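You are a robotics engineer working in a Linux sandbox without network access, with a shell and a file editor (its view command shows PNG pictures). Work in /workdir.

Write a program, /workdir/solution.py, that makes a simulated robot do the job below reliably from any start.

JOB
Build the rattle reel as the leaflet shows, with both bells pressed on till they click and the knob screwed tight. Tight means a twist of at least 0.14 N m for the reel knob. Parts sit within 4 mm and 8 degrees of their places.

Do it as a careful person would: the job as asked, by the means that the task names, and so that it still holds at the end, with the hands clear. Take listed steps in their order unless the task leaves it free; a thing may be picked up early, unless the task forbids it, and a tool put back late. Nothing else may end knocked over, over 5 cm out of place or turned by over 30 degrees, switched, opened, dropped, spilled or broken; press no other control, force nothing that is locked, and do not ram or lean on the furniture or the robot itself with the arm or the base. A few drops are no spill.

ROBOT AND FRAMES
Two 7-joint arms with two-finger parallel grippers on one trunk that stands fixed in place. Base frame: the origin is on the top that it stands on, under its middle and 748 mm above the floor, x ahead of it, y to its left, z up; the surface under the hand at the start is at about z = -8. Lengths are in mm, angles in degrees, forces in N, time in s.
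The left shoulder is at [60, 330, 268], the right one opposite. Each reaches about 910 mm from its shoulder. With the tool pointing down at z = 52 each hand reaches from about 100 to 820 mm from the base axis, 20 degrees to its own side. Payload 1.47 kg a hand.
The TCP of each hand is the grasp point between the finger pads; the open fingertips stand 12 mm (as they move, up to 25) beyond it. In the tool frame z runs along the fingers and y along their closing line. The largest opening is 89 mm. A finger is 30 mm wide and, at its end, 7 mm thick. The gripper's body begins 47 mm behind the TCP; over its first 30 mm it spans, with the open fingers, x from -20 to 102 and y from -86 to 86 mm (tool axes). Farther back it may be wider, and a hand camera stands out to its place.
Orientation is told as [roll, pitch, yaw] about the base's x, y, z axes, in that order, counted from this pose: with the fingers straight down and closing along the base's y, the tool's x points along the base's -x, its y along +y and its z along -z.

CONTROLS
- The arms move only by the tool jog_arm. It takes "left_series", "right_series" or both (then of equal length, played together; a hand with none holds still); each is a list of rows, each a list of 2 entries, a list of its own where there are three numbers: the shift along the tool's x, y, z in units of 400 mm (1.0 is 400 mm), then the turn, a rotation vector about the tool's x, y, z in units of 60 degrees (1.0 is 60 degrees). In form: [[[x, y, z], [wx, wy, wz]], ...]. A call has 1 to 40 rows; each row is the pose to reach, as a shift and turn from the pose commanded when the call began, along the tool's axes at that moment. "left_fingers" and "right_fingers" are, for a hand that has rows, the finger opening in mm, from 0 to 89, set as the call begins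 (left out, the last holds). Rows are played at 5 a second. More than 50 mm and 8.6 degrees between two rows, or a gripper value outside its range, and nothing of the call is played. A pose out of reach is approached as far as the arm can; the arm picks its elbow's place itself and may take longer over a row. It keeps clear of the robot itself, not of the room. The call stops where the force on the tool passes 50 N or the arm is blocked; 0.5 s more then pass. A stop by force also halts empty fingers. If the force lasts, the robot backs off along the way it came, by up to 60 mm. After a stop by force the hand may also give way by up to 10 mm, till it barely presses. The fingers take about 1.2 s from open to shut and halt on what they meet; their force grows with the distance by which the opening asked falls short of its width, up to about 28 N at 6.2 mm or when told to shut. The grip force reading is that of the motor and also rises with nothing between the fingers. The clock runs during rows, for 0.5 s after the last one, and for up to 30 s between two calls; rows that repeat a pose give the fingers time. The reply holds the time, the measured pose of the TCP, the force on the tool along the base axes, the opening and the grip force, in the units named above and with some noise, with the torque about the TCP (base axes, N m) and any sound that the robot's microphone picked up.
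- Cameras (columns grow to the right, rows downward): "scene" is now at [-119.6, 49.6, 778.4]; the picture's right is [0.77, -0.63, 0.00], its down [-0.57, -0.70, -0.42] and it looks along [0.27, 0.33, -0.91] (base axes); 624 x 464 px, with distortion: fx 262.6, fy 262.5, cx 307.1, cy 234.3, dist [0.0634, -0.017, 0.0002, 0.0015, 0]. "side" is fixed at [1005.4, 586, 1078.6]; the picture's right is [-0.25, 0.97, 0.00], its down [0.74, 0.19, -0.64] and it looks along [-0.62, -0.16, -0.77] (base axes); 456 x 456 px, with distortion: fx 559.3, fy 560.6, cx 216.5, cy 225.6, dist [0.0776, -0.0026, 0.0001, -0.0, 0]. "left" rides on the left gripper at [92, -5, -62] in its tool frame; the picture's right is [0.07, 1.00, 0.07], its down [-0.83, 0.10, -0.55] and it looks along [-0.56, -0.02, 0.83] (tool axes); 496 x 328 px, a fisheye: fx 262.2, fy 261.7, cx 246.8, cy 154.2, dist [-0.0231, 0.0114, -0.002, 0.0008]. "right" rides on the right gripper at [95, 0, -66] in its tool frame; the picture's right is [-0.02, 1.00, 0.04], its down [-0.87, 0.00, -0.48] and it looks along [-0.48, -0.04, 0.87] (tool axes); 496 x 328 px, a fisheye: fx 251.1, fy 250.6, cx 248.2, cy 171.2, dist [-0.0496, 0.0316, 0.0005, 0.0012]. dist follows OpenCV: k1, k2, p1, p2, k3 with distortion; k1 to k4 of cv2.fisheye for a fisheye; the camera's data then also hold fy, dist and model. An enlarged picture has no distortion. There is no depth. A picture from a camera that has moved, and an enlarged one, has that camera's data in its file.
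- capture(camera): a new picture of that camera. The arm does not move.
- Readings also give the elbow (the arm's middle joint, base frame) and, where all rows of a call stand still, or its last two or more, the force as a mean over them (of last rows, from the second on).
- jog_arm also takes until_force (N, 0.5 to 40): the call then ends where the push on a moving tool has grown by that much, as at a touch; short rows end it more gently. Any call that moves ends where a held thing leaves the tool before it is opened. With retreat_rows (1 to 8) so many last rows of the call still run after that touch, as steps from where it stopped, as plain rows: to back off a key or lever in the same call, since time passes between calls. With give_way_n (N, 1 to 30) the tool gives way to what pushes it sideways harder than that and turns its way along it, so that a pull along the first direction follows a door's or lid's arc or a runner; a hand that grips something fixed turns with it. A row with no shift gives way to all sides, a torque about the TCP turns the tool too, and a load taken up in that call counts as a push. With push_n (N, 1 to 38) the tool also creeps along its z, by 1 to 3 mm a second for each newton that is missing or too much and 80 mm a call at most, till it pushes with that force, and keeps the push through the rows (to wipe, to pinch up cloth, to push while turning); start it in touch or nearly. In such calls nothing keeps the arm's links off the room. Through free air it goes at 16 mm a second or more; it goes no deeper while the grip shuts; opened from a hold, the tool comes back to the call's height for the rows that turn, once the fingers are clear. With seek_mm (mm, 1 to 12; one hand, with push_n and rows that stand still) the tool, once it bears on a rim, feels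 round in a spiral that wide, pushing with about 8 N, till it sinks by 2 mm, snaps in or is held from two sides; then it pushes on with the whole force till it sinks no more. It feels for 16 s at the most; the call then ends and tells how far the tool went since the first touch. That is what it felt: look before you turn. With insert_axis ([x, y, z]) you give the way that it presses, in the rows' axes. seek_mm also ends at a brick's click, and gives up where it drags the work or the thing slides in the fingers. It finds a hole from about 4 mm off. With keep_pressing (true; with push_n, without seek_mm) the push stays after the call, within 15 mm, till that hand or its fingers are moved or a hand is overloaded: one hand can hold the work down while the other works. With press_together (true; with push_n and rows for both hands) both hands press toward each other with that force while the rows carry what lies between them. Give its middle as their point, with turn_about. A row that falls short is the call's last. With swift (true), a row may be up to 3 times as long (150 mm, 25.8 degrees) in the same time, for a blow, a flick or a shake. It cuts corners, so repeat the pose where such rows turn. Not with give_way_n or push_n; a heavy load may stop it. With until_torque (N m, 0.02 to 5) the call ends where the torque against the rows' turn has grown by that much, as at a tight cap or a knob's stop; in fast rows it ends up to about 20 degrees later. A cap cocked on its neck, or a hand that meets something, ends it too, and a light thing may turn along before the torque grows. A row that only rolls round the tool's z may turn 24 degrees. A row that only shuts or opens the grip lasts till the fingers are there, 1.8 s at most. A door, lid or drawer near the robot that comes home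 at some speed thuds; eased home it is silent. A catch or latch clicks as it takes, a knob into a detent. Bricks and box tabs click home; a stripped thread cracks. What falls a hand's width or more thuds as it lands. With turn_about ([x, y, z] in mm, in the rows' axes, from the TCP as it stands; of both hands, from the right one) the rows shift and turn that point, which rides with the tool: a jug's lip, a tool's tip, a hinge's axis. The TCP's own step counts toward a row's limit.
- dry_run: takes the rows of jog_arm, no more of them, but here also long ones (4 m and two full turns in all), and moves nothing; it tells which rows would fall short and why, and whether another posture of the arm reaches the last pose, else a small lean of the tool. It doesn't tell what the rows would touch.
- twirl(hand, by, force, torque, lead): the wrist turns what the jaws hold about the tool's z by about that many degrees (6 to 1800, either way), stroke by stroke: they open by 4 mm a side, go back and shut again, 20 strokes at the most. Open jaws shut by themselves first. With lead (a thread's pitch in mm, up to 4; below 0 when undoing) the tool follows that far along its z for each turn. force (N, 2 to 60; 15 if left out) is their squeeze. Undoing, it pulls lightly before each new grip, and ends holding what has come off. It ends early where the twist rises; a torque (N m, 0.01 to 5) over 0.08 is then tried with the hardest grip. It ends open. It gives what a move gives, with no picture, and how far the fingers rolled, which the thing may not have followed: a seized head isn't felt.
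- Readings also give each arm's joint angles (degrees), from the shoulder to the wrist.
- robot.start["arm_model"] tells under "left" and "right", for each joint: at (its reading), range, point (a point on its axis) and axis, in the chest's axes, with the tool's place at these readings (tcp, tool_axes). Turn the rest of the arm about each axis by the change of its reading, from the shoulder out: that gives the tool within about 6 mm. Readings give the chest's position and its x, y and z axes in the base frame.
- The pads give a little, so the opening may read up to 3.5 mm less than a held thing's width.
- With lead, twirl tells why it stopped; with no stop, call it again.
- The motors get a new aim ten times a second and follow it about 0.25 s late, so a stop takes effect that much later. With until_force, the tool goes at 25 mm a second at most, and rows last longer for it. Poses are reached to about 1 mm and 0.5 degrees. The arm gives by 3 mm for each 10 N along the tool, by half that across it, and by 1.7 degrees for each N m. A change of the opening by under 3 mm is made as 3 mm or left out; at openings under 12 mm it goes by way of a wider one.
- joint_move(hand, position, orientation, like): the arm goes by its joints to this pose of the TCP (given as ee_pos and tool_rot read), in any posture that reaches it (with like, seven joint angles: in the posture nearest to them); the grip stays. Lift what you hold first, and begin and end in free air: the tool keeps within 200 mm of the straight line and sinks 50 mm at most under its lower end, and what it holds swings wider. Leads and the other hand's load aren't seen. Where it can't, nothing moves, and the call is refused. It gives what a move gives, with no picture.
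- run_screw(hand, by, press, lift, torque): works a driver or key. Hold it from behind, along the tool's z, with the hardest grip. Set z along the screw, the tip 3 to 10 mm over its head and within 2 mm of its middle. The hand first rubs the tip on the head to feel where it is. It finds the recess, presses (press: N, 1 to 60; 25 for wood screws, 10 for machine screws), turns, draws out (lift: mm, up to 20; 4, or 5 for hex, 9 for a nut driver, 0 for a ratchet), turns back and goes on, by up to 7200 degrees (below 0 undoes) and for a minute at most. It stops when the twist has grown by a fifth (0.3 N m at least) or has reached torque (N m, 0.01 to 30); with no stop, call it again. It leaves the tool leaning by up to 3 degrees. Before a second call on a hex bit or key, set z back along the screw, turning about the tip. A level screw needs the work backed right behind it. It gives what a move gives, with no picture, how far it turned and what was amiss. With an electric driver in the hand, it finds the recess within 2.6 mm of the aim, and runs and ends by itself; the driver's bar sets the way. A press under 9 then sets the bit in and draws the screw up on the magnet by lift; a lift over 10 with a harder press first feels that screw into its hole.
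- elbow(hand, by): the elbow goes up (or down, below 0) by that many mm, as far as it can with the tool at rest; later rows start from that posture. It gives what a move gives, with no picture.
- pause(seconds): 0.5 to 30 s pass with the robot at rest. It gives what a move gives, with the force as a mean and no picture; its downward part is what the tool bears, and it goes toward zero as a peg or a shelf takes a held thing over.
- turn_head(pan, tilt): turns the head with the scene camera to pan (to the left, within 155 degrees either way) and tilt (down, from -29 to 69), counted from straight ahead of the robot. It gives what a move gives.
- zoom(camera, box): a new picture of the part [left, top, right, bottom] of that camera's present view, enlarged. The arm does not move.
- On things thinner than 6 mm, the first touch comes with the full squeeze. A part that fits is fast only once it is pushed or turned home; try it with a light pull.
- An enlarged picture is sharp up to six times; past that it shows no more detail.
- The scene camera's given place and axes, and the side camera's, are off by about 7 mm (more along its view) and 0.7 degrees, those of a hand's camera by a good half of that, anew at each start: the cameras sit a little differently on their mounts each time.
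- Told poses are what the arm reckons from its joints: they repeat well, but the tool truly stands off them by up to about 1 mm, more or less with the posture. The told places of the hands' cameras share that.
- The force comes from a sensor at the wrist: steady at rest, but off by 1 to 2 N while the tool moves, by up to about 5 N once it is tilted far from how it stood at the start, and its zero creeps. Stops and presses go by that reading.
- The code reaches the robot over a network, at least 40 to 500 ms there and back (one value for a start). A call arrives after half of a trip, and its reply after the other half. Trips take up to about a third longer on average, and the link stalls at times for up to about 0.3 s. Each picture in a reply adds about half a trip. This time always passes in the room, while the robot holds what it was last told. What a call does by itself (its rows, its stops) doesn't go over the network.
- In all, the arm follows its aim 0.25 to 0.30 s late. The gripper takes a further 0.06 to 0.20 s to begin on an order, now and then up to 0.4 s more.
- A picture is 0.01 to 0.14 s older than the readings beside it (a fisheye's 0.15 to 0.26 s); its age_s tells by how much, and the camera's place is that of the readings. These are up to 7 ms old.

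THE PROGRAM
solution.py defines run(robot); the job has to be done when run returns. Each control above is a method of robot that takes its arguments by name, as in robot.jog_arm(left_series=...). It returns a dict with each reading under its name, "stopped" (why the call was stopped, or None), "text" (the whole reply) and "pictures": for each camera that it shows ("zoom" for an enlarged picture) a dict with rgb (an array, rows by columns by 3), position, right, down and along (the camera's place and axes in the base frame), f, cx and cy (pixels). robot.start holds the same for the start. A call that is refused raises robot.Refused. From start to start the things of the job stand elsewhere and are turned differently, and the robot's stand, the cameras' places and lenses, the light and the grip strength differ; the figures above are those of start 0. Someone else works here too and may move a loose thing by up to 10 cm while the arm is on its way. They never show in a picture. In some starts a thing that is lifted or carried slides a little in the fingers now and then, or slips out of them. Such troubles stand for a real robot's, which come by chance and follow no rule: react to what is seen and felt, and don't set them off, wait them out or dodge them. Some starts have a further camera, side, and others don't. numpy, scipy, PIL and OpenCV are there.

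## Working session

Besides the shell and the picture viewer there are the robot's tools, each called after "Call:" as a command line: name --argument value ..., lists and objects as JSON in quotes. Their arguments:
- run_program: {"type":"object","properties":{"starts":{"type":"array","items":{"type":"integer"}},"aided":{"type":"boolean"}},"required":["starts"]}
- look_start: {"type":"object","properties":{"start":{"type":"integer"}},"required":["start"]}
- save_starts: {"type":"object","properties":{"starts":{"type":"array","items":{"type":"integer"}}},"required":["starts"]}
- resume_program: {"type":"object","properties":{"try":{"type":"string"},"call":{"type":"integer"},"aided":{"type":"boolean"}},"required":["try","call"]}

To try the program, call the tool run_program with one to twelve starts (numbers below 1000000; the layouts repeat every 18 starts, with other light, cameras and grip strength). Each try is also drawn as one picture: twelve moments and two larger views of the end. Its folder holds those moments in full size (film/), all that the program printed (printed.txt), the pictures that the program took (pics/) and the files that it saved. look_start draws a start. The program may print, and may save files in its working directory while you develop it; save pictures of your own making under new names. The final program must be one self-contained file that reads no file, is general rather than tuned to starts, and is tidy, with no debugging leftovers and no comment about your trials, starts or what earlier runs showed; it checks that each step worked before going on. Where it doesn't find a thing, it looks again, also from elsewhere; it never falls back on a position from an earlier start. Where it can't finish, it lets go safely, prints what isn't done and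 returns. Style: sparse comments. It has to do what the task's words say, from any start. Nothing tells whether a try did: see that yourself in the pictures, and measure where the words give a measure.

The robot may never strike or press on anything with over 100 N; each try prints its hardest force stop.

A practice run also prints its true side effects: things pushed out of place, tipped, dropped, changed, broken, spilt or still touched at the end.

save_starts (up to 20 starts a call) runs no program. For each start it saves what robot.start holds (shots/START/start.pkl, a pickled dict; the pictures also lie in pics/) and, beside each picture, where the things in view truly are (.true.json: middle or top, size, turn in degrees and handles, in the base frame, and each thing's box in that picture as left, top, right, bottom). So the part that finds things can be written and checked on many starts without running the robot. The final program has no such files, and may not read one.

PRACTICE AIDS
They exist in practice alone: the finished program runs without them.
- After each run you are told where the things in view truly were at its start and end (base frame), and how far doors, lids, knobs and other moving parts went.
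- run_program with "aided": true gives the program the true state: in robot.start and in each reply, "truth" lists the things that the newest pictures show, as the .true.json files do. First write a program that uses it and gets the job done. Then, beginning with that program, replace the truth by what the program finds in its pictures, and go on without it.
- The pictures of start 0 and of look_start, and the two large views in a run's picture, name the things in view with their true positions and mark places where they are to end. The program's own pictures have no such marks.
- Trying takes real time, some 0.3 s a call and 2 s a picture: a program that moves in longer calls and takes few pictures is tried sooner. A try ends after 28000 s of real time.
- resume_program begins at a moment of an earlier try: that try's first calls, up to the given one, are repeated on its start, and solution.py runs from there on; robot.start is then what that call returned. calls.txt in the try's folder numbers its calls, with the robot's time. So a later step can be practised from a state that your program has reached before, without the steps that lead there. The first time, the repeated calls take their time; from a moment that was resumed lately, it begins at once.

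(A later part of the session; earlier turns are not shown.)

```bash
cd /workdir && cat src/40_finding.py src/45_room.py src/50_arm.py
```

```text
# ---------------------------------------------------------------- finding things on the table

MAP_CORNER, MAP_SIZE = np.array([-100, 900]), (900, 1800)
FLAT = [3, 3, 0, 0, 0, 8]


def round_kernel(radius):
    return cv2.getStructuringElement(cv2.MORPH_ELLIPSE, (2 * radius + 1,) * 2)


def peaks(image, apart, least, most):
    rows, columns = np.nonzero((image > least) & (image == cv2.dilate(image, np.ones((apart, apart)))))
    return np.c_[columns, rows][np.argsort(-image[rows, columns])[:most]]


def looks_like(shape, view, pose, size):
    """Whether the colours within the shape's outline, and those round it, suit it."""
    paint, ground = view.patches(view.rgb, shape, pose, size)
    if min(len(paint), len(ground)) < 20:
        return False
    (r, g, b), (wood, *_) = np.median(paint, 0) + 8, np.median(ground, 0) + 8
    if shape in (SPACER, KNOB):
        return r < 0.65 * wood and 0.85 * g < r < 1.7 * g and b > 0.5 * r
    if shape is RUNG:
        return r < 0.7 * wood and g > 0.8 * r and g * g > 1.15 * r * b
    if shape is BELL:
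        return r > g > 1.8 * b and np.ptp(np.percentile(np.log(paint[:, 1] + 20), [8, 92])) > 0.3
    if shape is PEGGED:
        return r > 1.35 * g
    return shape is PLATE or 0.9 * g < r < 1.65 * g and g > 1.25 * b


def paleness(rgb):
    rgb = cv2.medianBlur(np.uint8(rgb), 5) + np.float32(10)
    return rgb[..., 2] / rgb[..., :2].max(2)


def leaflet_points(across, up):
    """Points of a leaflet's face, given from the middle of its foot; it leans back by 30 degrees."""
    across, up = (a.ravel() for a in np.meshgrid(across, up))
    return np.c_[across, 0.5 * up, 0.866 * up]


def find_leaflets(view, table):
    """The poses of the standing leaflets: printed, colourless faces with table in front of them."""
    pale, blue = paleness(view.rgb), cv2.medianBlur(view.rgb[..., 2], 5) + 10
    wood = view.project(grid(150, 20) + 300 * X)
    paper = np.minimum((pale - np.median(sample(pale, wood)) - 0.1) / 0.1, (pale - 0.55) / 0.1)
    paper = np.minimum(paper, (blue / np.percentile(blue, 88) - 0.5) / 0.1).clip(-1, 1) * view.open
    face = leaflet_points(np.linspace(-195, 195, 9), np.linspace(12, 280, 6))
    rim = np.vstack([leaflet_points(np.linspace(-195, 195, 12), [-16]), leaflet_points([-228, 228], np.linspace(12, 280, 6))])
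    points = np.vstack([face, rim])
    weights = np.r_[np.where(face[:, 2] < 20, 2.0, 1.0), [-1.5] * len(rim)]
    weights /= abs(weights).sum()
    shifts = np.mgrid[0:1000:25, -1000:1001:25, 0:1].reshape(3, -1).T + table * Z
    leaflets = []
    for _ in range(2):
        best = (0, Pose())
        coarse = (5, [leaflets[0].yaw] if leaflets else range(-200, 21, 8), shifts)
        for sigma, yaws, moves in [coarse] + [(1 + k, np.arange(-5, 6) * k, grid(30 * k, 5 * k)) for k in (1.2, 0.4)]:
            soft, begin, tries = blur(paper, sigma), best[1], []
            for yaw in yaws:
                pose = begin @ Pose(R=turn(Z * yaw))
                score = sample(soft, view.project(pose(points) + moves[:, None])) @ weights
                tries.append((score.max(), pose + moves[score.argmax()]))
            best = max(tries, key=lambda t: t[0])
        if best[0] > 0.2:
            leaflets.append(best[1])
            view.paint(paper, best[1](leaflet_points([-260, 260], [-40, 350])), -1)
    return leaflets


class Overhead(View):
    """Pictures from one place, redrawn as if taken straight down, at a pixel to each mm of the table."""

    def __init__(self, views, table):
        eye = views[0].camera.p
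        self.table, camera = table, Pose(eye, np.diag([1, -1, -1]))
        lens = dict(f=eye[2] - table, cx=eye[0] - MAP_CORNER[0], cy=MAP_CORNER[1] - eye[1])
        rays = camera.R @ np.array([[1, 0, -lens['cx']], [0, 1, -lens['cy']], [0, 0, lens['f']]])
        rgb, shown = np.zeros(MAP_SIZE[::-1] + (3,), np.float32), np.zeros(MAP_SIZE[::-1], np.float32)
        columns, rows = np.meshgrid(*map(np.arange, MAP_SIZE), sparse=True)
        for v in views:
            H = np.array([[v.f, 0, v.centre[0]], [0, v.f, v.centre[1]], [0, 0, 1]]) @ v.camera.R.T @ rays
            frame = blur(np.pad(np.ones_like(v.open[8:-8, 8:-8]), 8), 3)
            part, share, free = (cv2.warpPerspective(a, H, MAP_SIZE, flags=cv2.INTER_LINEAR | cv2.WARP_INVERSE_MAP)
                                 for a in (v.rgb, frame, v.open))
            share *= H[2, 0] * columns + H[2, 1] * rows + H[2, 2] > 0
            rgb += share[..., None] * (part - rgb)
            shown += share * (free - shown)
        super().__init__(dict(lens, rgb=rgb), camera)
        self.open *= shown > 0.8
        tone = np.log(cv2.medianBlur(np.uint8(rgb), 5) + np.float32(25))
        self.busy = cv2.morphologyEx(tone, cv2.MORPH_GRADIENT, round_kernel(2)).max(2)

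    def spot(self, uv, height=0.0):
        """The place on the table under what shows at this pixel from this height."""
        ray = self.camera.R @ np.r_[uv - self.centre, self.f]
        return self.camera.p + ray * (1 - height / self.f) - height * Z

    def rings(self, radius, height, most):
        radius *= self.f / (self.f - height)
        x, y = np.meshgrid(*[np.arange(-int(radius) - 6, int(radius) + 7)] * 2)
        band = np.exp(-((np.hypot(x, y) - radius) / (1 + 0.03 * radius)) ** 2 + 2j * np.arctan2(y, x))
        band /= abs(band).sum()
        score = sum(cv2.filter2D(self.grain(2)[..., i], -1, k) for i, k in enumerate((band.real, band.imag)))
        return peaks(score, 41, 0.25, most)

    def specks(self):
        """Small dark or glinting things with calm table round them."""
        tone = np.log(cv2.pyrDown(self.rgb[..., :2]) + 25)
        free = cv2.pyrDown(self.open)
        dark = cv2.morphologyEx(tone, cv2.MORPH_BLACKHAT, round_kernel(12)).max(2) * free
        ring = np.float32(round_kernel(22) - np.pad(round_kernel(15), 7))
        unrest, seen = (cv2.filter2D(a, -1, ring) for a in (cv2.pyrDown(np.float32(self.busy > 0.15)) * free, free))
        score = blur(dark, 3) * (free > 0.99) * (blur(cv2.pyrDown(self.busy), 5) > 0.1)
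        return [2 * uv for uv in peaks(score, 17, 0.18, 300) if unrest[uv[1], uv[0]] < 0.3 * seen[uv[1], uv[0]]]

    def merit(self, fit):
        """A bell mirrors the table, so less of its outline shows; it is told by its glints on a calm ground."""
        doubt = 0.1 * (1 - self.shows(fit.pose(fit.shape.hull() * fit.size)))
        if fit.shape is not BELL:
            return fit.score - doubt - 0.11 * (fit.pose.tilt > 45)
        within, around = (np.r_[busy, 0.1] for busy in self.patches(self.busy, BELL, fit.pose, fit.size))
        return 0.42 + 0.3 * fit.score - doubt + 0.12 * np.log((np.median(within) + 0.01) / (np.percentile(around, 88) + 0.01))

    def identify(self, kinds, uv, size, growth):
        """The best fit among these (shape, tilt) for the thing at this pixel, if there is any."""
        fits = []
        for shape, tilt in kinds:
            spot = self.spot(uv, 10 if tilt or shape in (PEGGED, COVER) else shape.middle[2])
            sizes = size + growth * np.array([-1, 0, 1]) if growth and shape.period else [size]
            tries = [(*self.search(shape, shape.rests(tilt, spot, s), s, 4.5 if shape.period else 4 + shape.height / 4)[0], s)
                     for s in sizes]
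            score, pose, grown = max(tries, key=lambda t: t[0])
            if score > 0.2 and looks_like(shape, self, pose, grown):
                fits.append(Fit(shape, self, pose, grown, FLAT, growth=growth / 2))
        return max(fits, key=self.merit, default=None)

    def parts(self, kinds, size, growth):
        """All things of these kinds. Each is covered once it is found."""
        found = []
        for shapes, clues in (([PLATE], lambda: self.rings(20 * size, 17, 6)), ([PEGGED, COVER], lambda: self.rings(53.5 * size, 10, 6)),
                              ([SPACER, KNOB, RUNG, BELL], self.specks)):
            wanted = [kind for kind in kinds if kind[0] in shapes]
            for uv in clues() if wanted else ():
                if self.open[uv[1], uv[0]] and (fit := self.identify(wanted, uv, size, growth)) and self.merit(fit) > 0.52:
                    found.append(Part(fit.shape, fit.pose, min(self.merit(fit), 0.9)))
                    self.cover(fit.pose(np.vstack([fit.shape.hull(4), Z * (fit.shape.height + 8)]) * fit.size))
        return found

    def clutter(self):
        """Sharp edges of things that haven't the colour of wood."""
        pale = paleness(self.rgb)
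        calm = (self.busy < 0.1) & (self.open > 0)
        wood = np.percentile(pale[calm], 35) if calm.any() else 0.4
        return (self.busy > 0.4) & (pale > max(wood + 0.15, 0.55))


# ---------------------------------------------------------------- what stands about

class Part:
    def __init__(self, shape, pose, merit=1.0):
        self.shape, self.pose, self.merit = shape, pose, merit
        self.fitted, self.fallen, self.fast, self.mute = False, False, shape not in (BELL, COVER, KNOB), 0


class Room:
    def __init__(self, pan):
        self.table, self.size, self.pan = -5.0, 0.98, pan
        self.parts, self.leaflets, self.feet, self.clutter = [], [], [], None

    def width(self, shape, hold):
        return (WIDTH[shape] if abs(hold.R[2, 1]) < 0.7 else shape.height) * self.size

    def spot(self, point):
        return np.r_[point[:2], self.table]

    def floors(self, point, spare=0):
        """The heights of the table and of what stands on it under the point."""
        heights = [self.table]
        for part in self.parts:
            x, y, _ = abs(part.pose.inv(point)) / self.size
            beyond = max(x - PLATE.board[0], y - PLATE.board[1]) if part.shape is PLATE else np.hypot(x, y) - PEGGED.radius
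            if part.fitted and part.shape in DECK and beyond < spare:
                heights.append(part.pose.p[2] + DECK[part.shape] * self.size)
        return [z for i, z in enumerate(heights) if all(abs(z - other) > 3 for other in heights[:i])]

    def foot(self, part):
        return part.pose(part.shape.hull() * self.size)[:, 2].min()

    def middle(self, part):
        return part.pose(part.shape.middle * self.size)

    def mast_distance(self, P):
        P = P @ turn(Z * self.pan)
        foot = box_distance(np.stack([norm(P[..., :2]), P[..., 2]], -1), (0, 0), (56, 75))
        bracket = box_distance(P, (-19, 0, 90), (93, 27, 18))
        return np.minimum(np.minimum(foot, bracket), line_distance(P, 100 * Z, 760 * Z - 130 * X) - 28)

    def distances(self, P, skip=()):
        """From the points to each thing on the table in turn."""
        yield self.mast_distance(P)
        yield np.min([box_distance(P, foot, (76, 70, 16)) for foot in self.feet], 0)
        for leaflet in self.leaflets:
            Q = leaflet.inv(P)
            yield np.maximum(box_distance(Q, (0, 102, 0), (222, 104, 280)), Q @ [0, -0.87, 0.5] - 6)
        for part in self.parts:
            if part not in skip:
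                gap = norm(P - part.pose.p) - np.hypot(part.shape.radius, part.shape.height)
                near = gap < 60
                gap[near] = part.shape.distance(part.pose.inv(P[near]) / self.size) * self.size
                yield gap
        if self.clutter:
            gap = P[..., 2] - self.table - CLUTTER_HEIGHT
            near = gap < 60
            gap[near] = np.maximum(gap[near], self.clutter.query(P[near][:, :2])[0] - 3)
            yield gap


CLUTTER_HEIGHT = 70


# ---------------------------------------------------------------- the arms

# Balls that fill the upright right arm (the left is its mirror image): link, place from the shoulder, radius.
ARM_BALLS = np.array(
    [(0, 0, 0, -235, 50), (0, 0, 0, -180, 50), (0, 0, 0, -120, 50), (1, 0, 0, -60, 52), (1, 0, -5, 0, 56),
     (2, 0, 90, 0, 54), (2, 0, 92, 60, 50), (2, 0, 80, 112, 52), (2, 0, 20, 115, 54), (2, 0, 0, 170, 48),
     (3, 18, 0, 235, 50), (3, 52, 5, 293, 54), (4, 52, -70, 293, 48), (4, 20, -72, 335, 46),
     (4, -20, -50, 370, 48), (4, -25, 0, 385, 48), (4, -25, 0, 435, 45), (5, -25, 0, 485, 44), (5, -25, 10, 535, 46),
     (5, -25, 50, 585, 40), (5, -25, 55, 635, 42), (6, -25, -5, 635, 48), (6, -65, 0, 640, 44),
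     (6, -101, 0, 630, 46), (6, -101, 0, 680, 44), (7, -101, 0, 720, 46)], float)


def gripper_balls(opening):
    """Balls (x, y, z, radius) that fill the gripper and its camera, in the tool's frame."""
    tip, y = finger_tip(opening), opening / 2
    knuckle = np.array([0, 55 + 0.28 * opening, -40 - 0.28 * opening, 9])
    half = [(x, y + 3.5, tip - d, 3.5) for x in np.linspace(-12.5, 12.5, 5) for d in (3.5, 10, 18, 27, 36)]
    half += [(x, y + 9, tip - d, 4.5) for x in (-5, 5) for d in (14, 23, 32)]
    half += [(x, *(a * np.array([y + 11, tip - 46]) + (1 - a) * np.array([26, -50])), 9) for x in (-8, 8) for a in (1, 0.5)]
    half += [a * knuckle + (1 - a) * np.array([0, y + 16, tip - 50, 9]) for a in (0.33, 0.66, 1)]
    half += [(x, side, -55, 8) for x in (-17, 0, 17) for side in (5, 15, 30, 45)]
    half += [(0, 27, -75, 28), (0, 22, -105, 32), (0, 12, -135, 38), (0, 0, -75, 28)]
    half += [(x, 11, z, 8) for x in (-51, -38) for z in (-88, -102, -116)]
    half += [(90, 4, -83, 17), (68, 0, -101, 9), (50, 0, -113, 9)]
    half = np.array(half, float)
    return np.vstack([half, half * [1, -1, 1, 1]])


class Kinematics:
    def __init__(self, model, chest):
        self.axes, self.points = unit(np.array(model['axis']) @ chest.R.T), chest(model['point'])
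        self.low, self.high = np.array(model['range']).T
        R, t = (a[0] for a in self.links(-np.array([model['at']])))
        self.tool = Pose(t[7], R[7]) @ chest @ Pose(model['tcp'], turn(rotvec(np.array(model['tool_axes']).T)))
        self.axes = np.einsum('jab,jb->ja', R[:7], self.axes)
        self.points = np.einsum('jab,jb->ja', R[:7], self.points) + t[:7]
        self.shoulder = self.points[0]

    def links(self, q):
        """For each row of joint angles, how each link has moved from the upright arm."""
        R, t = np.tile(np.eye(3), (len(q), 8, 1, 1)), np.zeros((len(q), 8, 3))
        for j, (axis, point) in enumerate(zip(self.axes, self.points)):
            K, a = np.cross(np.eye(3), axis), np.radians(q[:, j])[:, None, None]
            R[:, j + 1] = R[:, j] @ (np.eye(3) + np.sin(a) * K + (1 - np.cos(a)) * (K @ K))
            t[:, j + 1] = t[:, j] + (R[:, j] - R[:, j + 1]) @ point
        return R, t

    def pose(self, q):
        R, t = self.links(np.array([q], float))
        return Pose(t[0, 7], R[0, 7]) @ self.tool

    def balls(self, q, tool_balls):
        R, t = self.links(q)
        link = np.r_[ARM_BALLS[:, 0], [7] * len(tool_balls)].astype(int)
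        upright = np.vstack([ARM_BALLS[:, 1:4] * [1, self.axes[0, 2], 1] + self.shoulder, self.tool(tool_balls[:, :3])])
        return np.einsum('nkab,kb->nka', R[:, link], upright) + t[:, link], np.r_[ARM_BALLS[:, 4], tool_balls[:, 3]]

    def facing(self, bearing, lean=-15, bend=125):
        """The plain elbow-up posture toward a bearing, tool down."""
        return np.array([bearing * self.axes[0, 2], lean, 0, bend, 0, 180 - lean - bend, 0])

    def margin(self, q):
        return np.minimum(q - self.low, self.high - q)

    def solve(self, poses, seeds):
        """Joint angles near each seed for its pose, and whether they reach it."""
        p, aim = np.array([a.p for a in poses]), np.array([a.R for a in poses])
        q = np.array(seeds, float)
        low, high = self.low + 4, self.high - 4
        for step in range(28):
            R, t = self.links(q)
            tcp = R[:, 7] @ self.tool.p + t[:, 7]
            have = R[:, 7] @ self.tool.R
            M = have.transpose(0, 2, 1) @ aim
            roll = np.degrees(np.arctan2(M[:, 1, 0] - M[:, 0, 1], M[:, 0, 0] + M[:, 1, 1]))
            error = np.hstack([(p - tcp) / 300, np.cross(have[:, :, 2], aim[:, :, 2])])
            if step == 27 or abs(error).max() < 3e-4:
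                break
            axes = np.einsum('njab,jb->nja', R[:, :6], self.axes[:6])
            points = np.einsum('njab,jb->nja', R[:, :6], self.points[:6]) + t[:, :6]
            z = have[:, None, :, 2]
            J = np.concatenate([np.cross(axes, tcp[:, None] - points) / 300, axes - (axes * z).sum(2, keepdims=True) * z], 2)
            for _ in range(2):
                dq = np.degrees(np.linalg.solve(J @ J.transpose(0, 2, 1) + 2e-3 * np.eye(6), J @ error[..., None]))[..., 0]
                J = J * ~((q[:, :6] <= low[:6]) & (dq < 0) | (q[:, :6] >= high[:6]) & (dq > 0))[..., None]
            q[:, :6] = np.clip(q[:, :6] + dq / np.maximum(1, abs(dq).max(1, keepdims=True) / 25), low[:6], high[:6])
        q[:, 6] = wrap(q[:, 6] + roll * (self.axes[6] @ self.tool.axis))
        return q, (norm(error) < 4e-3) & (M[:, 2, 2] > 0) & (self.margin(q)[:, 6] > 4)
```

```bash
cd /workdir && cat src/60_hand.py
```

```text
# ---------------------------------------------------------------- moving a hand

# Departures from the plain posture: the elbow swung aside.
ELBOWS = np.array([[0, 0, 0, 0, 0, 0, 0], [40, 0, -45, 0, 0, 0, 0], [-40, 0, 45, 0, 0, 0, 0]])
PARKED = np.array([-140.0, 12, 55, 55, -8, 130, 0])
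PACE = np.array([1, 1, 1, 1, 1.5, 1.5, 3])


class Trouble(Exception):
    """A step didn't work out."""


class NoWay(Trouble):
    """The arm can't get there."""


class Slipped(Trouble):
    """The fingers don't hold the part."""


def camera_pose(picture):
    return Pose(picture['position'], turn(rotvec(np.array([picture[k] for k in ('right', 'down', 'along')]).T)))


class Rig:
    """The robot and its newest readings."""

    def __init__(self, robot):
        self.robot, self.state, self.clicks = robot, dict(robot.start), 0
        self.room = Room(self.state['head pan, tilt'][0])
        self.hands = left, right = Hand(self, 'left'), Hand(self, 'right')
        left.other, right.other = right, left
        self.room.feet = [hand.arm.shoulder * [1, 1, 0] for hand in self.hands]

    def call(self, name, **arguments):
        try:
            reply = getattr(self.robot, name)(**arguments)
        except self.robot.Refused as refusal:
            raise Trouble(f'{name} was refused: {refusal}') from refusal
        self.state.update(reply)
        self.clicks += any(sound in str(reply.get('heard')) for sound in ('snap', 'click'))
        return reply

    def send(self, options):
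        """Takes the handier arm to the best of its options (costs and postures); returns the hand and which it was."""
        offers = [(cost + hand.effort(q), q, hand) for hand in self.hands for cost, q in [options(hand)]]
        for cost, q, hand in sorted(offers, key=lambda offer: offer[0].min()):
            if (which := hand.visit(cost, q)) is not None:
                return hand, which
        raise NoWay('neither hand gets there')

    def mask(self, view, spare):
        """Covers the arms and the mast in a picture."""
        pole = np.linspace(100 * Z, 480 * Z - 75 * X, 20)
        mast = np.vstack([[0, 0, 25, 56], np.linspace([-95, 0, 90, 32], [58, 0, 90, 32], 8), np.c_[pole, [24] * 20]])
        balls = [(mast[:, :3] @ turn(Z * self.room.pan).T, mast[:, 3])]
        for hand in self.hands:
            (P,), r = hand.arm.balls(hand.joints[None], hand.balls(hand.opening))
            far = norm(P - view.camera.p) > (200 if norm(hand.pose.p - view.camera.p) < 150 else 0)
            balls.append((P[far], r[far]))
            view.cover(hand.arm.shoulder * [1, 1, 0] + (110 + spare) * compass(np.arange(45, 360, 90)))
        for P, r in balls:
            for p, radius in zip(P, r):
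                ray = p - view.camera.p
                view.cover(p + (1.05 * radius + spare * (0.4 + norm(ray) / 2000)) * compass(np.arange(0, 360, 30)) @ swing(Z, ray).T)


class Hand:
    def __init__(self, rig, side):
        self.rig, self.room, self.side, self.other = rig, rig.room, side, None
        chest = Pose(rig.state['chest position'], np.array(rig.state['chest axes']).T)
        self.arm = Kinematics(rig.state['arm_model'][side], chest)
        self.lens = rig.state['pictures'][side]
        self.camera = self.pose.inv @ camera_pose(self.lens)
        self.mount, self.calibrated = Pose(), False
        self.aim, self.shut = self.pose, False
        self.load, self.grip, self.shown = None, None, None
        self.shunned, self.reluctance = [], 0
        self.tare()

    def read(self, name):
        return np.array(self.rig.state[f'{self.side}_{name}'], float)

    @property
    def pose(self):
        return Pose(self.read('ee_pos'), Rotation.from_euler('xyz', self.read('tool_rot'), degrees=True).as_matrix() @ DOWN)

    @property
    def joints(self):
        return self.read('joint angles')

    @property
    def opening(self):
        return float(self.read('opening'))

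    @property
    def parked(self):
        return abs(self.joints - PARKED)[:6].max() < 15

    @property
    def force(self):
        return self.read('wrist_force') - self.idle[0]

    @property
    def push(self):
        return self.force[2]

    @property
    def twist(self):
        return (self.read('torque') - self.idle[1])[2]

    def tare(self):
        self.idle, self.lag = (self.read('wrist_force'), self.read('torque')), self.aim.p - self.pose.p

    def jog(self, poses, fingers=None, **options):
        """Plays the poses; tells whether it got to the last."""
        rows = [self.aim.inv @ pose for pose in poses]
        options[f'{self.side}_series'] = [[(row.p / 400).tolist(), (rotvec(row.R) / 60).tolist()] for row in rows]
        if fingers is not None:
            options[f'{self.side}_fingers'], self.shut = float(fingers), fingers == 0
        reply = self.rig.call('jog_arm', **options)
        miss = poses[-1].inv @ self.pose
        arrived = not reply['stopped'] and max(norm(miss.p), norm(rotvec(miss.R))) < 3 + norm(self.read('wrist_force'))
        self.aim = poses[-1] if arrived and 'push_n' not in options else self.pose
        self.check_load()
        return arrived

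    def check_load(self):
        if self.load and abs(self.opening + 0.8 - self.room.width(self.load.shape, self.grip.inv)) > 3:
            part, self.load = self.load, None
            part.pose, part.fallen = Pose(self.room.spot((self.pose @ self.grip).p)), True
            raise Slipped(f'the {part.shape.name} is not in the fingers')

    def line(self, goal, step=20, **options):
        """Goes straight to the goal, easing in and out; tells whether it got there."""
        shift, spin = goal.p - self.aim.p, rotvec(goal.R @ self.aim.R.T)
        rows = int(min(39, 1 + np.pi / 2 * max(norm(shift) / step, norm(spin) / 8)))
        shares = (1 - np.cos(np.pi * np.r_[1:rows + 1, rows] / rows)) / 2
        return self.jog([Pose(self.aim.p + a * shift, turn(a * spin) @ self.aim.R) for a in shares], **options)

    def shift(self, by, step=20, **options):
        return self.line(self.aim + by, step, **options)

    def settle(self, goal, within=0.35):
        for _ in range(4):
            miss = goal.p - self.pose.p
            if norm(miss * [1, 1, 0.6]) < within:
                break
            if norm(miss) > 6:
                raise Trouble('the arm fell short')
            self.shift(0.85 * miss)

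    def bear(self, force, spot):
        """The shift that brings the tool nearer to pushing down with this force, right over the spot."""
        return 0.8 * (spot - self.pose.p) * [1, 1, 0] - Z * np.clip((force - self.push) / 3, -3, 2)

    def relax(self):
        """Stops pushing, and stays where it is."""
        self.line(Pose(self.pose.p + self.lag, self.aim.R), 3)

    def lower(self, goal, within=0.5):
        """Goes straight down on the goal; tells whether the way was free."""
        self.line(goal + Z * (self.aim.p[2] - goal.p[2]))
        if not self.line(goal + 2 * Z, 7, until_force=5):
            return False
        self.settle(goal, within)
        self.tare()
        return True

    def roll_room(self, way):
        """How far the wrist can roll clockwise (1) or back (-1)."""
        steps, sign = np.arange(0, 360, 10), way * np.sign(self.arm.axes[6] @ self.arm.tool.axis)
        q = self.joints + np.outer(sign * steps, np.eye(7)[6])
        cost = self.crowding(q, gripper_balls(self.opening), [p for p in self.room.parts if p.fitted], passing=True)
        return steps[max(0, np.argmin(np.isfinite(cost) & (sign * q[:, 6] < self.arm.high[6] - 15)) - 1)]

    def fingers(self, opening):
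        self.jog([self.aim], opening)

    def balls(self, opening):
        balls = gripper_balls(opening)
        if self.load:
            hull = self.grip(self.load.shape.hull() * self.room.size)
            balls = np.vstack([balls, np.c_[hull, np.full(len(hull), 2.0)]])
        return balls

    def crowding(self, q, tool_balls, skip=(), passing=False):
        """How near each posture comes to things: 0 is clear of all, inf is touching. In passing it may start too near."""
        P, r = self.arm.balls(q, tool_balls)
        base, wrist = slice(0, 10), np.r_[19:len(ARM_BALLS), len(ARM_BALLS) + np.flatnonzero(tool_balls[:, 3] > 8)]
        own = (norm(P[:, wrist, None] - P[:, None, base]) - r[wrist, None] - r[base]).min((1, 2))
        P, r = P[:, 5:], r[5:]
        other, other_r = self.other.arm.balls(PARKED[None], np.zeros((0, 4)))
        gap, nearest = cKDTree(other[0]).query(P)
        least, ample = np.where(r > 39, 8, r / 8), np.maximum(8 + r, 35 * passing)
        near = [(1 - (d - r - least) / ample).max(1)
                for d in itertools.chain([gap - other_r[nearest] - 10], self.room.distances(P, (*skip, self.load)))]
        above = (P[..., 2] - r - least * (r > 5)).min(1) - self.room.table
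        near = np.maximum(np.array(near + [1 - (own - 10) / 40, 1 - 2 * above]), 0)
        return np.where((near > np.maximum(1, passing * near[:, :1] + 0.01)).any(0), np.inf, (near ** 2).sum(0))

    def strain(self, q):
        stops = np.maximum(0, 1 - self.arm.margin(q) / [25, 15, 25, 15, 25, 15, 35]) ** 2
        straight = np.maximum(0, 1 - abs(q[:, [3, 5]] - [22, 0]) / [20, 25]) ** 2
        return 4 * stops.sum(1) + 4 * straight.sum(1) + 0.3 * ((q[:, [2, 4]] / 60) ** 2).sum(1)

    def appraise(self, tracks, opening, skip=()):
        """For each track (a few tool poses in a row) its cost, and the best posture to begin it in."""
        seeds = np.array([self.arm.facing(heading(t[0](-200 * Z) - self.arm.shoulder)) for t in tracks])
        q, first = (seeds[:, None] + ELBOWS).reshape(-1, 7), None
        cost = np.zeros(len(q))
        for stage in zip(*tracks):
            live = np.flatnonzero(cost < np.inf)
            if len(live):
                new, reached = self.arm.solve([stage[i // len(ELBOWS)] for i in live], q[live])
                reached &= first is None or abs(new - q[live]).max(1) < 60
                q[live], cost[live[~reached]] = new, np.inf
                live = live[reached]
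            if len(live):
                here = self.strain(q[live]) + 3 * self.crowding(q[live], gripper_balls(opening), skip)
                cost[live] += here / len(tracks[0]) ** 0.5
            first = q.copy() if first is None else first
        best = np.arange(len(tracks)) * len(ELBOWS) + cost.reshape(len(tracks), -1).argmin(1)
        return cost[best], first[best]

    def effort(self, q, start=None):
        """The small cost of getting to these postures."""
        way = (abs(q - (self.joints if start is None else start)) / PACE).max(-1)
        spite = sum(4 * ((abs(q - bad) / PACE).max(-1) < 15) for bad in self.shunned)
        return way / 150 + spite + (start is None) * (0.5 * self.parked + (not self.calibrated) * (1 + self.reluctance))

    def leg_cost(self, a, b):
        span = (abs(b - a) / PACE).max()
        return 1 + span / 50 + 2 * self.crowding(np.linspace(a, b, int(span / 2) + 3), self.balls(self.opening), passing=True)[1:-1].sum()

    def travel(self, goal):
        """Goes by the joints to a posture, through higher ones where things are in the way."""
        ends = np.array([self.joints, goal])
        if goal is PARKED:
            ends[1, 6] = ends[0, 6]
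        else:
            self.other.park()
        if abs(ends[0] - ends[1]).max() < 0.3:
            return
        raised, reached = self.arm.solve([self.arm.pose(q) + h * Z for h in (60, 130, 250) for q in ends], np.tile(ends, (3, 1)))
        plain = np.linspace(*ends, 4) * [1, 0, 0, 0, 0, 0, 1] + self.arm.facing(0, -25, 115)
        stops = np.vstack([ends, raised[reached], plain])
        cost = 1 + (abs(stops[:, None] - stops) / PACE).max(2) / 50
        known, here, balks = set(), 0, 0
        while here != 1:
            total, before = dijkstra(cost, indices=1, return_predecessors=True)
            if total[here] == np.inf or balks > 3:
                self.shunned.append(goal)
                raise NoWay('no free way for the arm')
            route = [here]
            while route[-1] != 1:
                route.append(before[route[-1]])
            new = {tuple(sorted(leg)) for leg in zip(route, route[1:])} - known
            known |= new
            for i, j in new:
                cost[i, j] = cost[j, i] = self.leg_cost(stops[i], stops[j])
            if not new:
                try:
                    self.joint_move(self.joints, stops[route[1]])
                    here = route[1]
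                except Trouble:
                    cost[here, route[1]] = cost[route[1], here] = np.inf
                    balks += 1 + (route[1] == 1)
                self.check_load()

    def joint_move(self, start, q):
        tcp = self.arm.balls(np.linspace(start, q, 20), np.zeros((1, 4)))[0][:, -1]
        if line_distance(tcp, tcp[0], tcp[-1]).max() > 130 or tcp[:, 2].min() < tcp[[0, -1], 2].min() - 30:
            self.joint_move(start, (start + q) / 2)
            return self.joint_move((start + q) / 2, q)
        pose = self.arm.pose(q)
        self.rig.call('joint_move', hand=self.side, position=pose.p.tolist(), like=q.tolist(),
                      orientation=Rotation.from_matrix(pose.R @ DOWN).as_euler('xyz', degrees=True).tolist())
        self.aim = self.pose
        if norm(self.pose.p - pose.p) > 8:
            raise Trouble('the arm was stopped on its way')

    def visit(self, cost, q):
        """Goes to the cheapest of the postures that it finds a way to; returns which, if any."""
        for _ in range(5):
            if cost[best := cost.argmin()] < np.inf:
                with contextlib.suppress(NoWay):
                    self.travel(q[best])
                    return best
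                cost = np.where((abs(q - q[best]) / PACE).max(1) < 12, np.inf, cost)

    def park(self):
        if not self.parked:
            self.travel(PARKED)

    def look(self, point, radius):
        """An enlarged picture of what lies within `radius` of the point, with the fingers masked."""
        tool, lens = self.pose, self.lens
        ray = (tool @ self.mount @ self.camera).inv(point)
        extent = np.array(lens['rgb'].shape[1::-1])
        half = np.clip(lens['f'] * np.arctan(radius / norm(ray)), 25, extent[1] / 2)
        centre = [lens['cx'], lens['cy']] + lens['f'] * np.radians(angle(ray, Z)) * unit(ray[:2])
        centre = np.clip(centre, half, extent - half)
        box = [int(a) for a in (*(centre - half), *(centre + half))]
        picture = self.rig.call('zoom', camera=self.side, box=box)['pictures']['zoom']
        view = View(picture, tool @ self.mount @ tool.inv @ camera_pose(picture), tool)
        y, tip, spare = self.opening / 2, finger_tip(self.opening), 1 if self.calibrated else 6
        for side in (-1, 1):
            view.cover(tool([(x, side * (y + out), z) for x in (-16 - spare, 16 + spare) for out, z in
                             ((-spare, tip + spare), (8 + spare, tip + spare), (14 + spare, tip - 10), (30, tip - 60), (-spare, tip - 60))]))
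        view.cover(tool(list(itertools.product((-30, 30), (-58, 58), (-45, -58)))))
        return view
```

```bash
cd /workdir && cat src/70_sight.py
```

```text
# ---------------------------------------------------------------- keeping track of the parts

# How each part can rest, the likeliest way first.
TILTS = {PLATE: [0], SPACER: [0, 90], PEGGED: [0], BELL: [94, 0, 75, 138], RUNG: [0, 90], COVER: [0], KNOB: [0, 56, 90, 180]}
CELL = 6

# For calibrating: points of the plate, and views of it (distance, the tool's lean, angles off the tool's axis).
MARKS = np.array([screw[:3] for screw in SCREWS] + [(0, 0, 120)], float)
PLATE_VIEWS = [(370, 20, 0, 25), (300, 0, 32, 15), (300, 10, -32, 15), (250, 0, 0, 25), (300, 45, 0, 40), (300, -15, 0, 15)]


def resting_tilt(part):
    return min(TILTS[part.shape], key=lambda tilt: abs(tilt - part.pose.tilt))


def likelihood(fit):
    return fit.score - 0.03 * TILTS[fit.shape].index(resting_tilt(fit))


class Sight:
    def __init__(self, rig):
        self.rig, self.room = rig, rig.room
        self.growth, self.scene_error = 0.035, np.zeros(3)
        self.scouted, self.mirages, self.stands = [], [], []
        self.cells = np.full((MAP_SIZE[1] // CELL, MAP_SIZE[0] // CELL), np.nan)
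        rows, columns = np.indices(self.cells.shape) * CELL + CELL / 2
        self.places = np.dstack([columns, -rows]) + MAP_CORNER

    def loose(self, shape):
        return sorted((p for p in self.room.parts if p.shape is shape and not p.fitted), key=lambda p: -p.merit)

    def fitted(self, *shapes):
        return [p for p in self.room.parts if p.fitted and p.shape in (shapes or KIT)]

    @property
    def plate(self):
        return (self.fitted(PLATE) or self.loose(PLATE))[0]

    def survey(self):
        """Looks over the whole table from the head, with the arms out of the way."""
        for hand in self.rig.hands:
            hand.park()
        lens = self.rig.robot.start['pictures']['scene']
        extent = np.tile(lens['rgb'].shape[1::-1], 2)
        views = []
        for box in [(-9, -9, 9, 9)] + [(x, y, x + 0.86, y + 0.64) for x in (-0.82, -0.04) for y in (-0.68, -0.12)]:
            box = np.clip(np.tile([lens['cx'], lens['cy']], 2) + lens['f'] * np.array(box), 0, extent)
            picture = self.rig.call('zoom', camera='scene', box=[int(a) for a in box])['pictures']['zoom']
            views.append(View(picture, camera_pose(picture) + self.scene_error))
            self.rig.mask(views[-1], 22)
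        self.room.leaflets = find_leaflets(views[0], self.room.table) or self.room.leaflets
        self.scan(views)

    def scan(self, views):
        room = self.room
        for view in views:
            for leaflet in room.leaflets:
                for y, z in itertools.product(range(-225, 225, 75), range(-5, 315, 80)):
                    view.cover(leaflet(leaflet_points([y, y + 75], [z, z + 80])))
        above = Overhead(views, room.table)
        seen = cv2.resize(above.open, self.cells.shape[::-1], interpolation=cv2.INTER_AREA) > 0.99
        for part in self.fitted():
            above.cover(part.pose(np.vstack([part.shape.hull(8), Z * (part.shape.height + 20)]) * room.size))
        shown = [p for p in room.parts if not p.fitted and above.shows(p.pose(p.shape.hull(15))) == 1]
        kinds = [(shape, tilt) for shape in KIT if len(self.fitted(shape)) < KIT[shape] for tilt in TILTS[shape]]
        found = above.parts(kinds, room.size, self.growth)
        for new in found:
            new.merit -= 0.15 * sum(self.same(new, mirage, 25) for mirage in self.mirages)
        found = [next((p for p in room.parts if p.merit == 1 and self.same(p, new, 10)), new) for new in found if new.merit > 0.4]
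        room.parts[:] = found + [p for p in room.parts if p.fitted or p not in shown and all(
            norm(room.middle(p) - room.middle(new)) > 30 for new in found)]
        clutter = above.clutter() * cv2.erode(above.open, round_kernel(4))
        self.cells[seen] = cv2.resize(clutter, self.cells.shape[::-1], interpolation=cv2.INTER_AREA)[seen]
        self.index_clutter()

    def same(self, a, b, within):
        return a.shape is b.shape and norm(self.room.middle(a) - self.room.middle(b)) < within

    def index_clutter(self):
        spots = self.places[self.cells > 0.25]
        self.room.clutter = cKDTree(spots) if len(spots) else None

    def viewpoints(self, hand, point, distances, leans, aside=0, inward=25, unlike=()):
        """Costs and postures from which the hand's camera sees the point at these angles off the tool's axis."""
        ray = turn(Y * -inward) @ turn(X * aside) @ Z
        tracks = [[Pose(point - R @ (hand.camera.p + distance * ray), R)] for distance in distances
                  for R in (leaning(yaw, lean) for lean in leans for yaw in range(0, 360, 20))]
        cost, q = hand.appraise(tracks, hand.opening)
        sight_lines = np.linspace(point, [tool(hand.camera.p) for tool, in tracks], 24)
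        cost += np.clip(15 - self.room.mast_distance(sight_lines), 0, 15).sum(0) / 10
        for old in unlike:
            cost += [2.5 * np.exp(-(wrap(tool.yaw - old.yaw) / 60) ** 2) for tool, in tracks]
        return cost + np.repeat(np.arange(len(tracks) // 18), 18) / 2, q

    def approach(self, point, distances, unlike=()):
        """Takes the handier camera to look down on the point."""
        return self.rig.send(lambda hand: self.viewpoints(hand, point, distances, (20, 0, 45), unlike=unlike))[0]

    def scout(self, point):
        """Looks over the table round the point from a hand."""
        self.scouted.append(point)
        with contextlib.suppress(Trouble):
            hand = self.approach(self.room.spot(point), (430, 360))
            views = [hand.look(self.room.spot(point) + side * hand.pose.R[:, 1], 235) for side in (-130, 130)]
            for view in views:
                self.rig.mask(view, 12)
            self.scan(views)

    def unexplored(self, point, radius):
        """Whether some of the free table round the point has been in no picture yet."""
        spots = self.places[np.isnan(self.cells) & (norm(self.places - point[:2]) < radius)]
        return self.free(spots, 25).sum() > 30 and all(norm(point - old) > 120 for old in self.scouted)

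    def free(self, spots, spare):
        """Which of these places the robot and the leaflets leave free."""
        P = np.insert(spots, 2, self.room.table + 5, -1)
        return np.min([spots[..., 0] + 30, *self.room.distances(P, self.room.parts)], 0) > spare

    def need(self, shape):
        """The loose parts of this shape; hunts for them all over the table if none is known."""
        tried = []
        while not self.loose(shape):
            if len(tried) == 7:
                raise Trouble(f'no {shape.name} is to be seen')
            centre = np.mean([p.pose.p[:2] for p in self.room.parts] + [[300, 0]], 0)
            hope = (0.1 + np.isnan(self.cells)) * np.exp(-(norm(self.places - centre) / 500) ** 2) * self.free(self.places, 0)
            for place in tried:
                hope *= 1 - np.exp(-(norm(self.places - place) / 200) ** 2)
            tried.append(self.places.reshape(-1, 2)[blur(hope, 60 / CELL).argmax()])
            self.scout(self.room.spot(tried[-1]))
            if len(tried) == 3 and not self.loose(shape):
                self.survey()
            if len(tried) == 4 and self.fitted():
                self.search_reel(shape)
        return self.loose(shape)[:KIT[shape] - len(self.fitted(shape))]

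    def search_reel(self, shape):
        """Looks from all sides for a part that has fallen on the reel, on the plate or right beside it."""
        middle, tools = self.plate.pose(30 * Z), []
        while len(tools) < 3 and sum(p.shape is shape and p.merit > 0.62 for p in self.room.parts) < KIT[shape]:
            view = self.approach(middle, (320, 380), tools).look(middle, 140)
            tools.append(view.tool)
            for part in self.fitted(shape):
                view.cover(part.pose(shape.hull(2) * self.room.size))
            stray = Part(shape, self.plate.pose)
            if self.locate(view, stray, 120, 0.45):
                self.room.parts.append(stray)

    def seek(self, part):
        """Gives up the part's supposed place and looks all round it."""
        self.room.parts.remove(part)
        self.scout(part.pose.p)
        if any(norm(part.pose.p - plate.pose.p) < 170 for plate in self.fitted(PLATE)):
            self.search_reel(part.shape)

    def dismiss(self, part):
        self.mirages.append(part)
        self.seek(part)
        raise Trouble(f'the {part.shape.name} is not where it seemed to be')

    def confirm(self, part):
        try:
            hand = self.approach(self.room.middle(part), (230, 320))
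        except Trouble:
            self.dismiss(part)
        else:
            self.inspect(hand, part)

    def inspect(self, hand, part):
        """Measures a loose part in a close-up; looks round the place if it isn't there."""
        view = hand.look(self.room.middle(part), max(part.shape.radius, part.shape.height / 2) + 26)
        if not self.locate(view, part, 22, 0.42):
            self.dismiss(part)

    def locate(self, view, part, reach, least):
        """Finds how the part lies, within `reach` of where it was thought to be; tells whether it did."""
        room, shape, size = self.room, part.shape, self.room.size
        middle, rough = room.middle(part), [part.pose]
        ray = middle - view.camera.p
        others = [(p.shape, p.pose) for p in self.fitted() if norm(p.pose.p - middle) < 130]
        for floor, tilt in itertools.product(room.floors(middle, reach), TILTS[shape]):
            spot = np.r_[(middle + ray * (floor - room.foot(part)) / ray[2])[:2], floor]
            found = view.search(shape, shape.rests(tilt, spot, size), size, reach, step=0.8 + reach / 120)[:5]
            rough += [pose for _, pose in found if floor in room.floors(pose(shape.middle), 3)]
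        fits = []
        for pose in rough:
            turns = range(-8, 9, 2) if shape.period or pose.tilt % 180 else [0]
            poses = [pose.turned(turn(Z * yaw), pose(shape.middle)) for yaw in turns]
            fits.append(Fit(shape, view, view.search(shape, poses, size, 2.1, step=0.7)[0][1], size, FLAT, others=others))
        for fit, shift in itertools.product(sorted(fits, key=likelihood)[-2:], grid(2.5, 2.5)):
            fits.append(Fit(shape, view, fit.pose + shift, size, FLAT, others=others))
        best = max(fits, key=likelihood)
        propped = Fit(shape, view, best.pose, size, [3, 3, 2, 12, 12, 8], 4, others=others)
        if propped.score > best.score + 0.15 and angle(propped.pose.axis, best.pose.axis) > 5:
            best = propped
        if best.score < least or not looks_like(shape, view, best.pose, size):
            return False
        part.pose, part.merit = view.best_quarter(shape, best.pose, size) if shape is PEGGED else best.pose, 1.0
        self.stands.append(part.pose.p)
        room.parts[:] = [p for p in room.parts if p is part or p.fitted or norm(room.middle(p) - room.middle(part)) > 18]
        return True

    def find_plate(self, view, guess, reach, yaws=(0,)):
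        room = self.room
        sizes = room.size + self.growth * np.array([-1.3, -0.2, 0.9]) if self.growth else [room.size]
        poses = [guess @ Pose(R=turn(Z * yaw)) for yaw in yaws]
        tries = [(*view.search(PLATE, poses, size, reach, self.on_plate(guess), 2 + reach / 100)[0], size) for size in sizes]
        _, pose, size = max(tries, key=lambda t: t[0])
        for span in (6, 1.5):
            fit = Fit(PLATE, view, pose, size, [5, 5, 8, 1, 1, 3], span, others=self.on_plate(pose))
            pose = fit.pose
        return fit

    def level(self, pose):
        return Pose(self.room.spot(pose.p), turn(Z * pose.yaw))

    def secure_plate(self):
        """Finds the plate from a hand, at first and whenever it has been moved."""
        plate = (self.fitted(PLATE) or self.need(PLATE))[0]
        hand = self.approach(plate.pose(30 * Z), (430, 360))
        view = hand.look(plate.pose(30 * Z), 220)
        fit = self.find_plate(view, plate.pose, 32, range(-6, 7, 3))
        if fit.score < 0.4:
            fit = self.find_plate(view, plate.pose, 120, range(-60, 61, 4))
        if fit.score < 0.4 and len(self.fitted()) < 2:
            self.dismiss(plate)
        if fit.score < 0.4:
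            self.lose_plate()
        if hand.calibrated:
            self.move_plate(self.level(fit.pose))
        else:
            self.calibrate(hand, self.level(fit.pose))

    def calibrate(self, hand, guess):
        """Finds how the hand's camera sits, the kit's size and the table's height, from views of the plate."""
        room, eye, sightings = self.room, hand.camera.p, []
        for distance, lean, aside, inward in PLATE_VIEWS:
            cost, q = self.viewpoints(hand, guess(30 * Z), (distance, distance + 50), (lean, lean / 2 + 10), aside, inward,
                                      [tool for tool, _ in sightings[-2:]])
            if hand.visit(cost + hand.effort(q), q) is not None:
                view = hand.look(guess(30 * Z), 125)
                fit = self.find_plate(view, guess, 24)
                if fit.score > 0.35:
                    sightings.append((view.tool, (view.tool.inv(fit.pose(MARKS * fit.size)) - eye) / fit.size))
        hand.reluctance += 10
        camera, plate, size = self.adjust(eye, guess, sightings)
        if self.growth:
            camera, plate, size = self.adjust(eye, guess, sightings, self.feel(hand, plate(Z * PLATE.height * size)))
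            self.correct(plate.p - self.plate.pose.p)
            room.table, room.size, self.growth = plate.p[2], size, 0.0
        self.stands.append(plate.p)
        hand.mount, hand.calibrated = camera @ Pose(-eye), True
        self.move_plate(plate)

    def adjust(self, eye, guess, sightings, top=None):
        """The camera's pose, the plate's and the size that agree best with the sightings and the felt top of the axle."""
        spread = np.array([4, 4, 5, 0.5, 0.5, 0.5, 9, 9, 0.5 + 240 * self.growth, 0.1, 0.1, 3, self.growth])

        def unpack(x):
            x = x * spread
            plate, size = guess @ Pose(x[6:9], turn(x[9:12])), self.room.size + x[12]
            if top is not None:
                plate.p[2] = top - PLATE.height * size
            return Pose(eye + x[:3], turn(x[3:6])), plate, size

        def misses(x):
            camera, plate, size = unpack(x)
            return np.r_[np.ravel([(tool @ camera)(rays * size) - plate(MARKS * size) for tool, rays in sightings]) / 0.6, x]

        rough = least_squares(misses, np.zeros(13), loss='soft_l1', f_scale=2)
        solution = least_squares(misses, rough.x, loss='cauchy', f_scale=3)
        if (abs(solution.fun[:-13]).reshape(-1, MARKS.size).max(1) < 5).sum() < 4:
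            self.lose_plate()
        return unpack(solution.x)

    def feel(self, hand, top):
        """The height of the axle's top, by a light touch with the shut fingers."""
        tools = [Pose(top + Z * finger_tip(0), leaning(yaw, 0)) for yaw in range(0, 360, 20)]
        cost, q = hand.appraise([[tool + 40 * Z, tool] for tool in tools], 0, [self.plate])
        if (which := hand.visit(cost + hand.effort(q), q)) is None:
            return None
        hand.fingers(0)
        if hand.lower(tools[which] + 8 * Z) and not hand.shift(-15 * Z, 1, until_force=3):
            for _ in range(4):
                hand.shift(hand.bear(5, top))
        felt = hand.pose.p[2] - finger_tip(0) if hand.push > 2 else None
        hand.shift(40 * Z)
        hand.fingers(50)
        return felt

    def correct(self, error):
        """Shifts what the head has seen by the error that it made on the plate."""
        error = error if norm(error[:2]) < 32 else error * Z
        self.scene_error, self.places = error, self.places + error[:2]
        self.room.leaflets = [leaflet + error for leaflet in self.room.leaflets]
        for part in self.room.parts:
            part.pose += error
        self.index_clutter()

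    def on_plate(self, pose):
        """What has been fitted, as it would stand with the plate in this pose."""
        return [(p.shape, pose @ self.plate.pose.inv @ p.pose) for p in self.fitted() if p.shape is not PLATE]

    def move_plate(self, pose):
        plate, change = self.plate, pose @ self.plate.pose.inv
        plate.fitted, plate.merit = True, 1.0
        for part in self.fitted():
            part.pose = change @ part.pose

    def lose_plate(self):
        self.plate.merit = 0.9
        raise Trouble('the plate is not where it was')

    def watch_reel(self, hand):
        """Measures the plate and the turn of the reel on it."""
        room, plate = self.room, self.plate
        view = hand.look(plate.pose(45 * Z), 105)
        if hand.load:
            view.cover((view.tool @ hand.grip)(hand.load.shape.hull(3) * room.size))
        poses = [self.level(plate.pose) @ Pose(R=turn(Z * yaw)) for yaw in range(-9, 10, 3)]
        _, pose = view.search(PLATE, poses, room.size, 9, self.on_plate(plate.pose))[0]
        fit = Fit(PLATE, view, pose, room.size, [3, 3, 0.7, 0.2, 0.2, 3], 4, others=self.on_plate(pose))
        if fit.score < 0.35:
            self.lose_plate()
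        self.move_plate(fit.pose)
        if turning := self.fitted(PEGGED, BELL, RUNG, COVER):
            disc = self.fitted(PEGGED)[0].pose
            reel = joined([(p.shape, disc.inv @ p.pose) for p in turning], room.size)
            seat = plate.pose @ Pose(Z * SEAT[PEGGED] * room.size, turn(Z * (disc.yaw - plate.pose.yaw)))
            poses = [seat @ Pose(R=turn(Z * yaw)) for yaw in range(-44, 45, 4)]
            tries = [seat] + [pose for _, pose in view.search(reel, poses, room.size, 0)[:2]]
            fits = [Fit(reel, view, pose, room.size, [0.5, 0.5, 0.3, 0.5, 0.5, 3], others=[(PLATE, plate.pose)]) for pose in tries]
            best = max(fits, key=lambda f: f.score + 0.02 * (f is fits[0]))
            if best.score > 0.4:
                change = view.best_quarter(reel, best.pose, room.size, [(PLATE, plate.pose)]) @ disc.inv
                for part in turning:
                    part.pose = change @ part.pose
        return view

    def watch_load(self, hand):
        """Measures the part in the fingers, and takes note if it has slid since the last look."""
        size, shape = self.room.size, hand.load.shape
        view = hand.look((hand.pose @ hand.grip)(shape.middle), max(shape.radius, shape.height / 2) + 14)
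        before, axes = view.tool @ (hand.shown or hand.grip), view.tool.R
        pads = view.tool(Z * (finger_tip(hand.opening) - 8))
        tries = [before] + [before + axes @ shift for shift in (3 * Z, 6 * Z, -3 * Z, 4 * X, -4 * X)]
        tries += [before.turned(turn(axes[:, 1] * lean), pads) for lean in (-16, -8, 8, 16)]
        tries += [before @ Pose(R=turn(Z * yaw)) for yaw in range(-28, 29, 4) if shape.period]
        fits = [Fit(shape, view, pose, size, [3, 0.5, 3, 0.7, 4, 2], 2, axes=axes) for pose in tries]
        best = max(fits, key=lambda fit: fit.score + 0.04 * (fit is fits[0]))
        moved = norm(view.project(best.pose(best.points * size)) - view.project(before(best.points * size)))
        if best.score > 0.45:
            if np.percentile(moved, 90) / view.pixels_per_mm(pads) > (1.2 if hand.shown else 2.5):
                hand.grip, hand.shown = view.tool.inv @ best.pose @ before.inv @ view.tool @ hand.grip, None
            hand.shown = hand.shown or view.tool.inv @ best.pose

    def check_seat(self, part, hand=None):
        """Makes sure that a part sits where it was fitted, from other sides if in doubt."""
        tools = []
        while len(tools) < 3:
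            view = self.watch_reel(hand or self.approach(self.room.middle(part), (260, 320), tools))
            others = [(p.shape, p.pose) for p in self.fitted() if p is not part]
            fit = Fit(part.shape, view, part.pose, self.room.size, [0.5, 0.5, 2.5, 1, 1, 1], 3, others=others)
            if fit.score > 0.4 and abs(fit.pose.p[2] - part.pose.p[2]) < 4.5:
                part.merit = 1.0
                return
            hand, tools = None, tools + [view.tool]
        self.dismiss(part)
```

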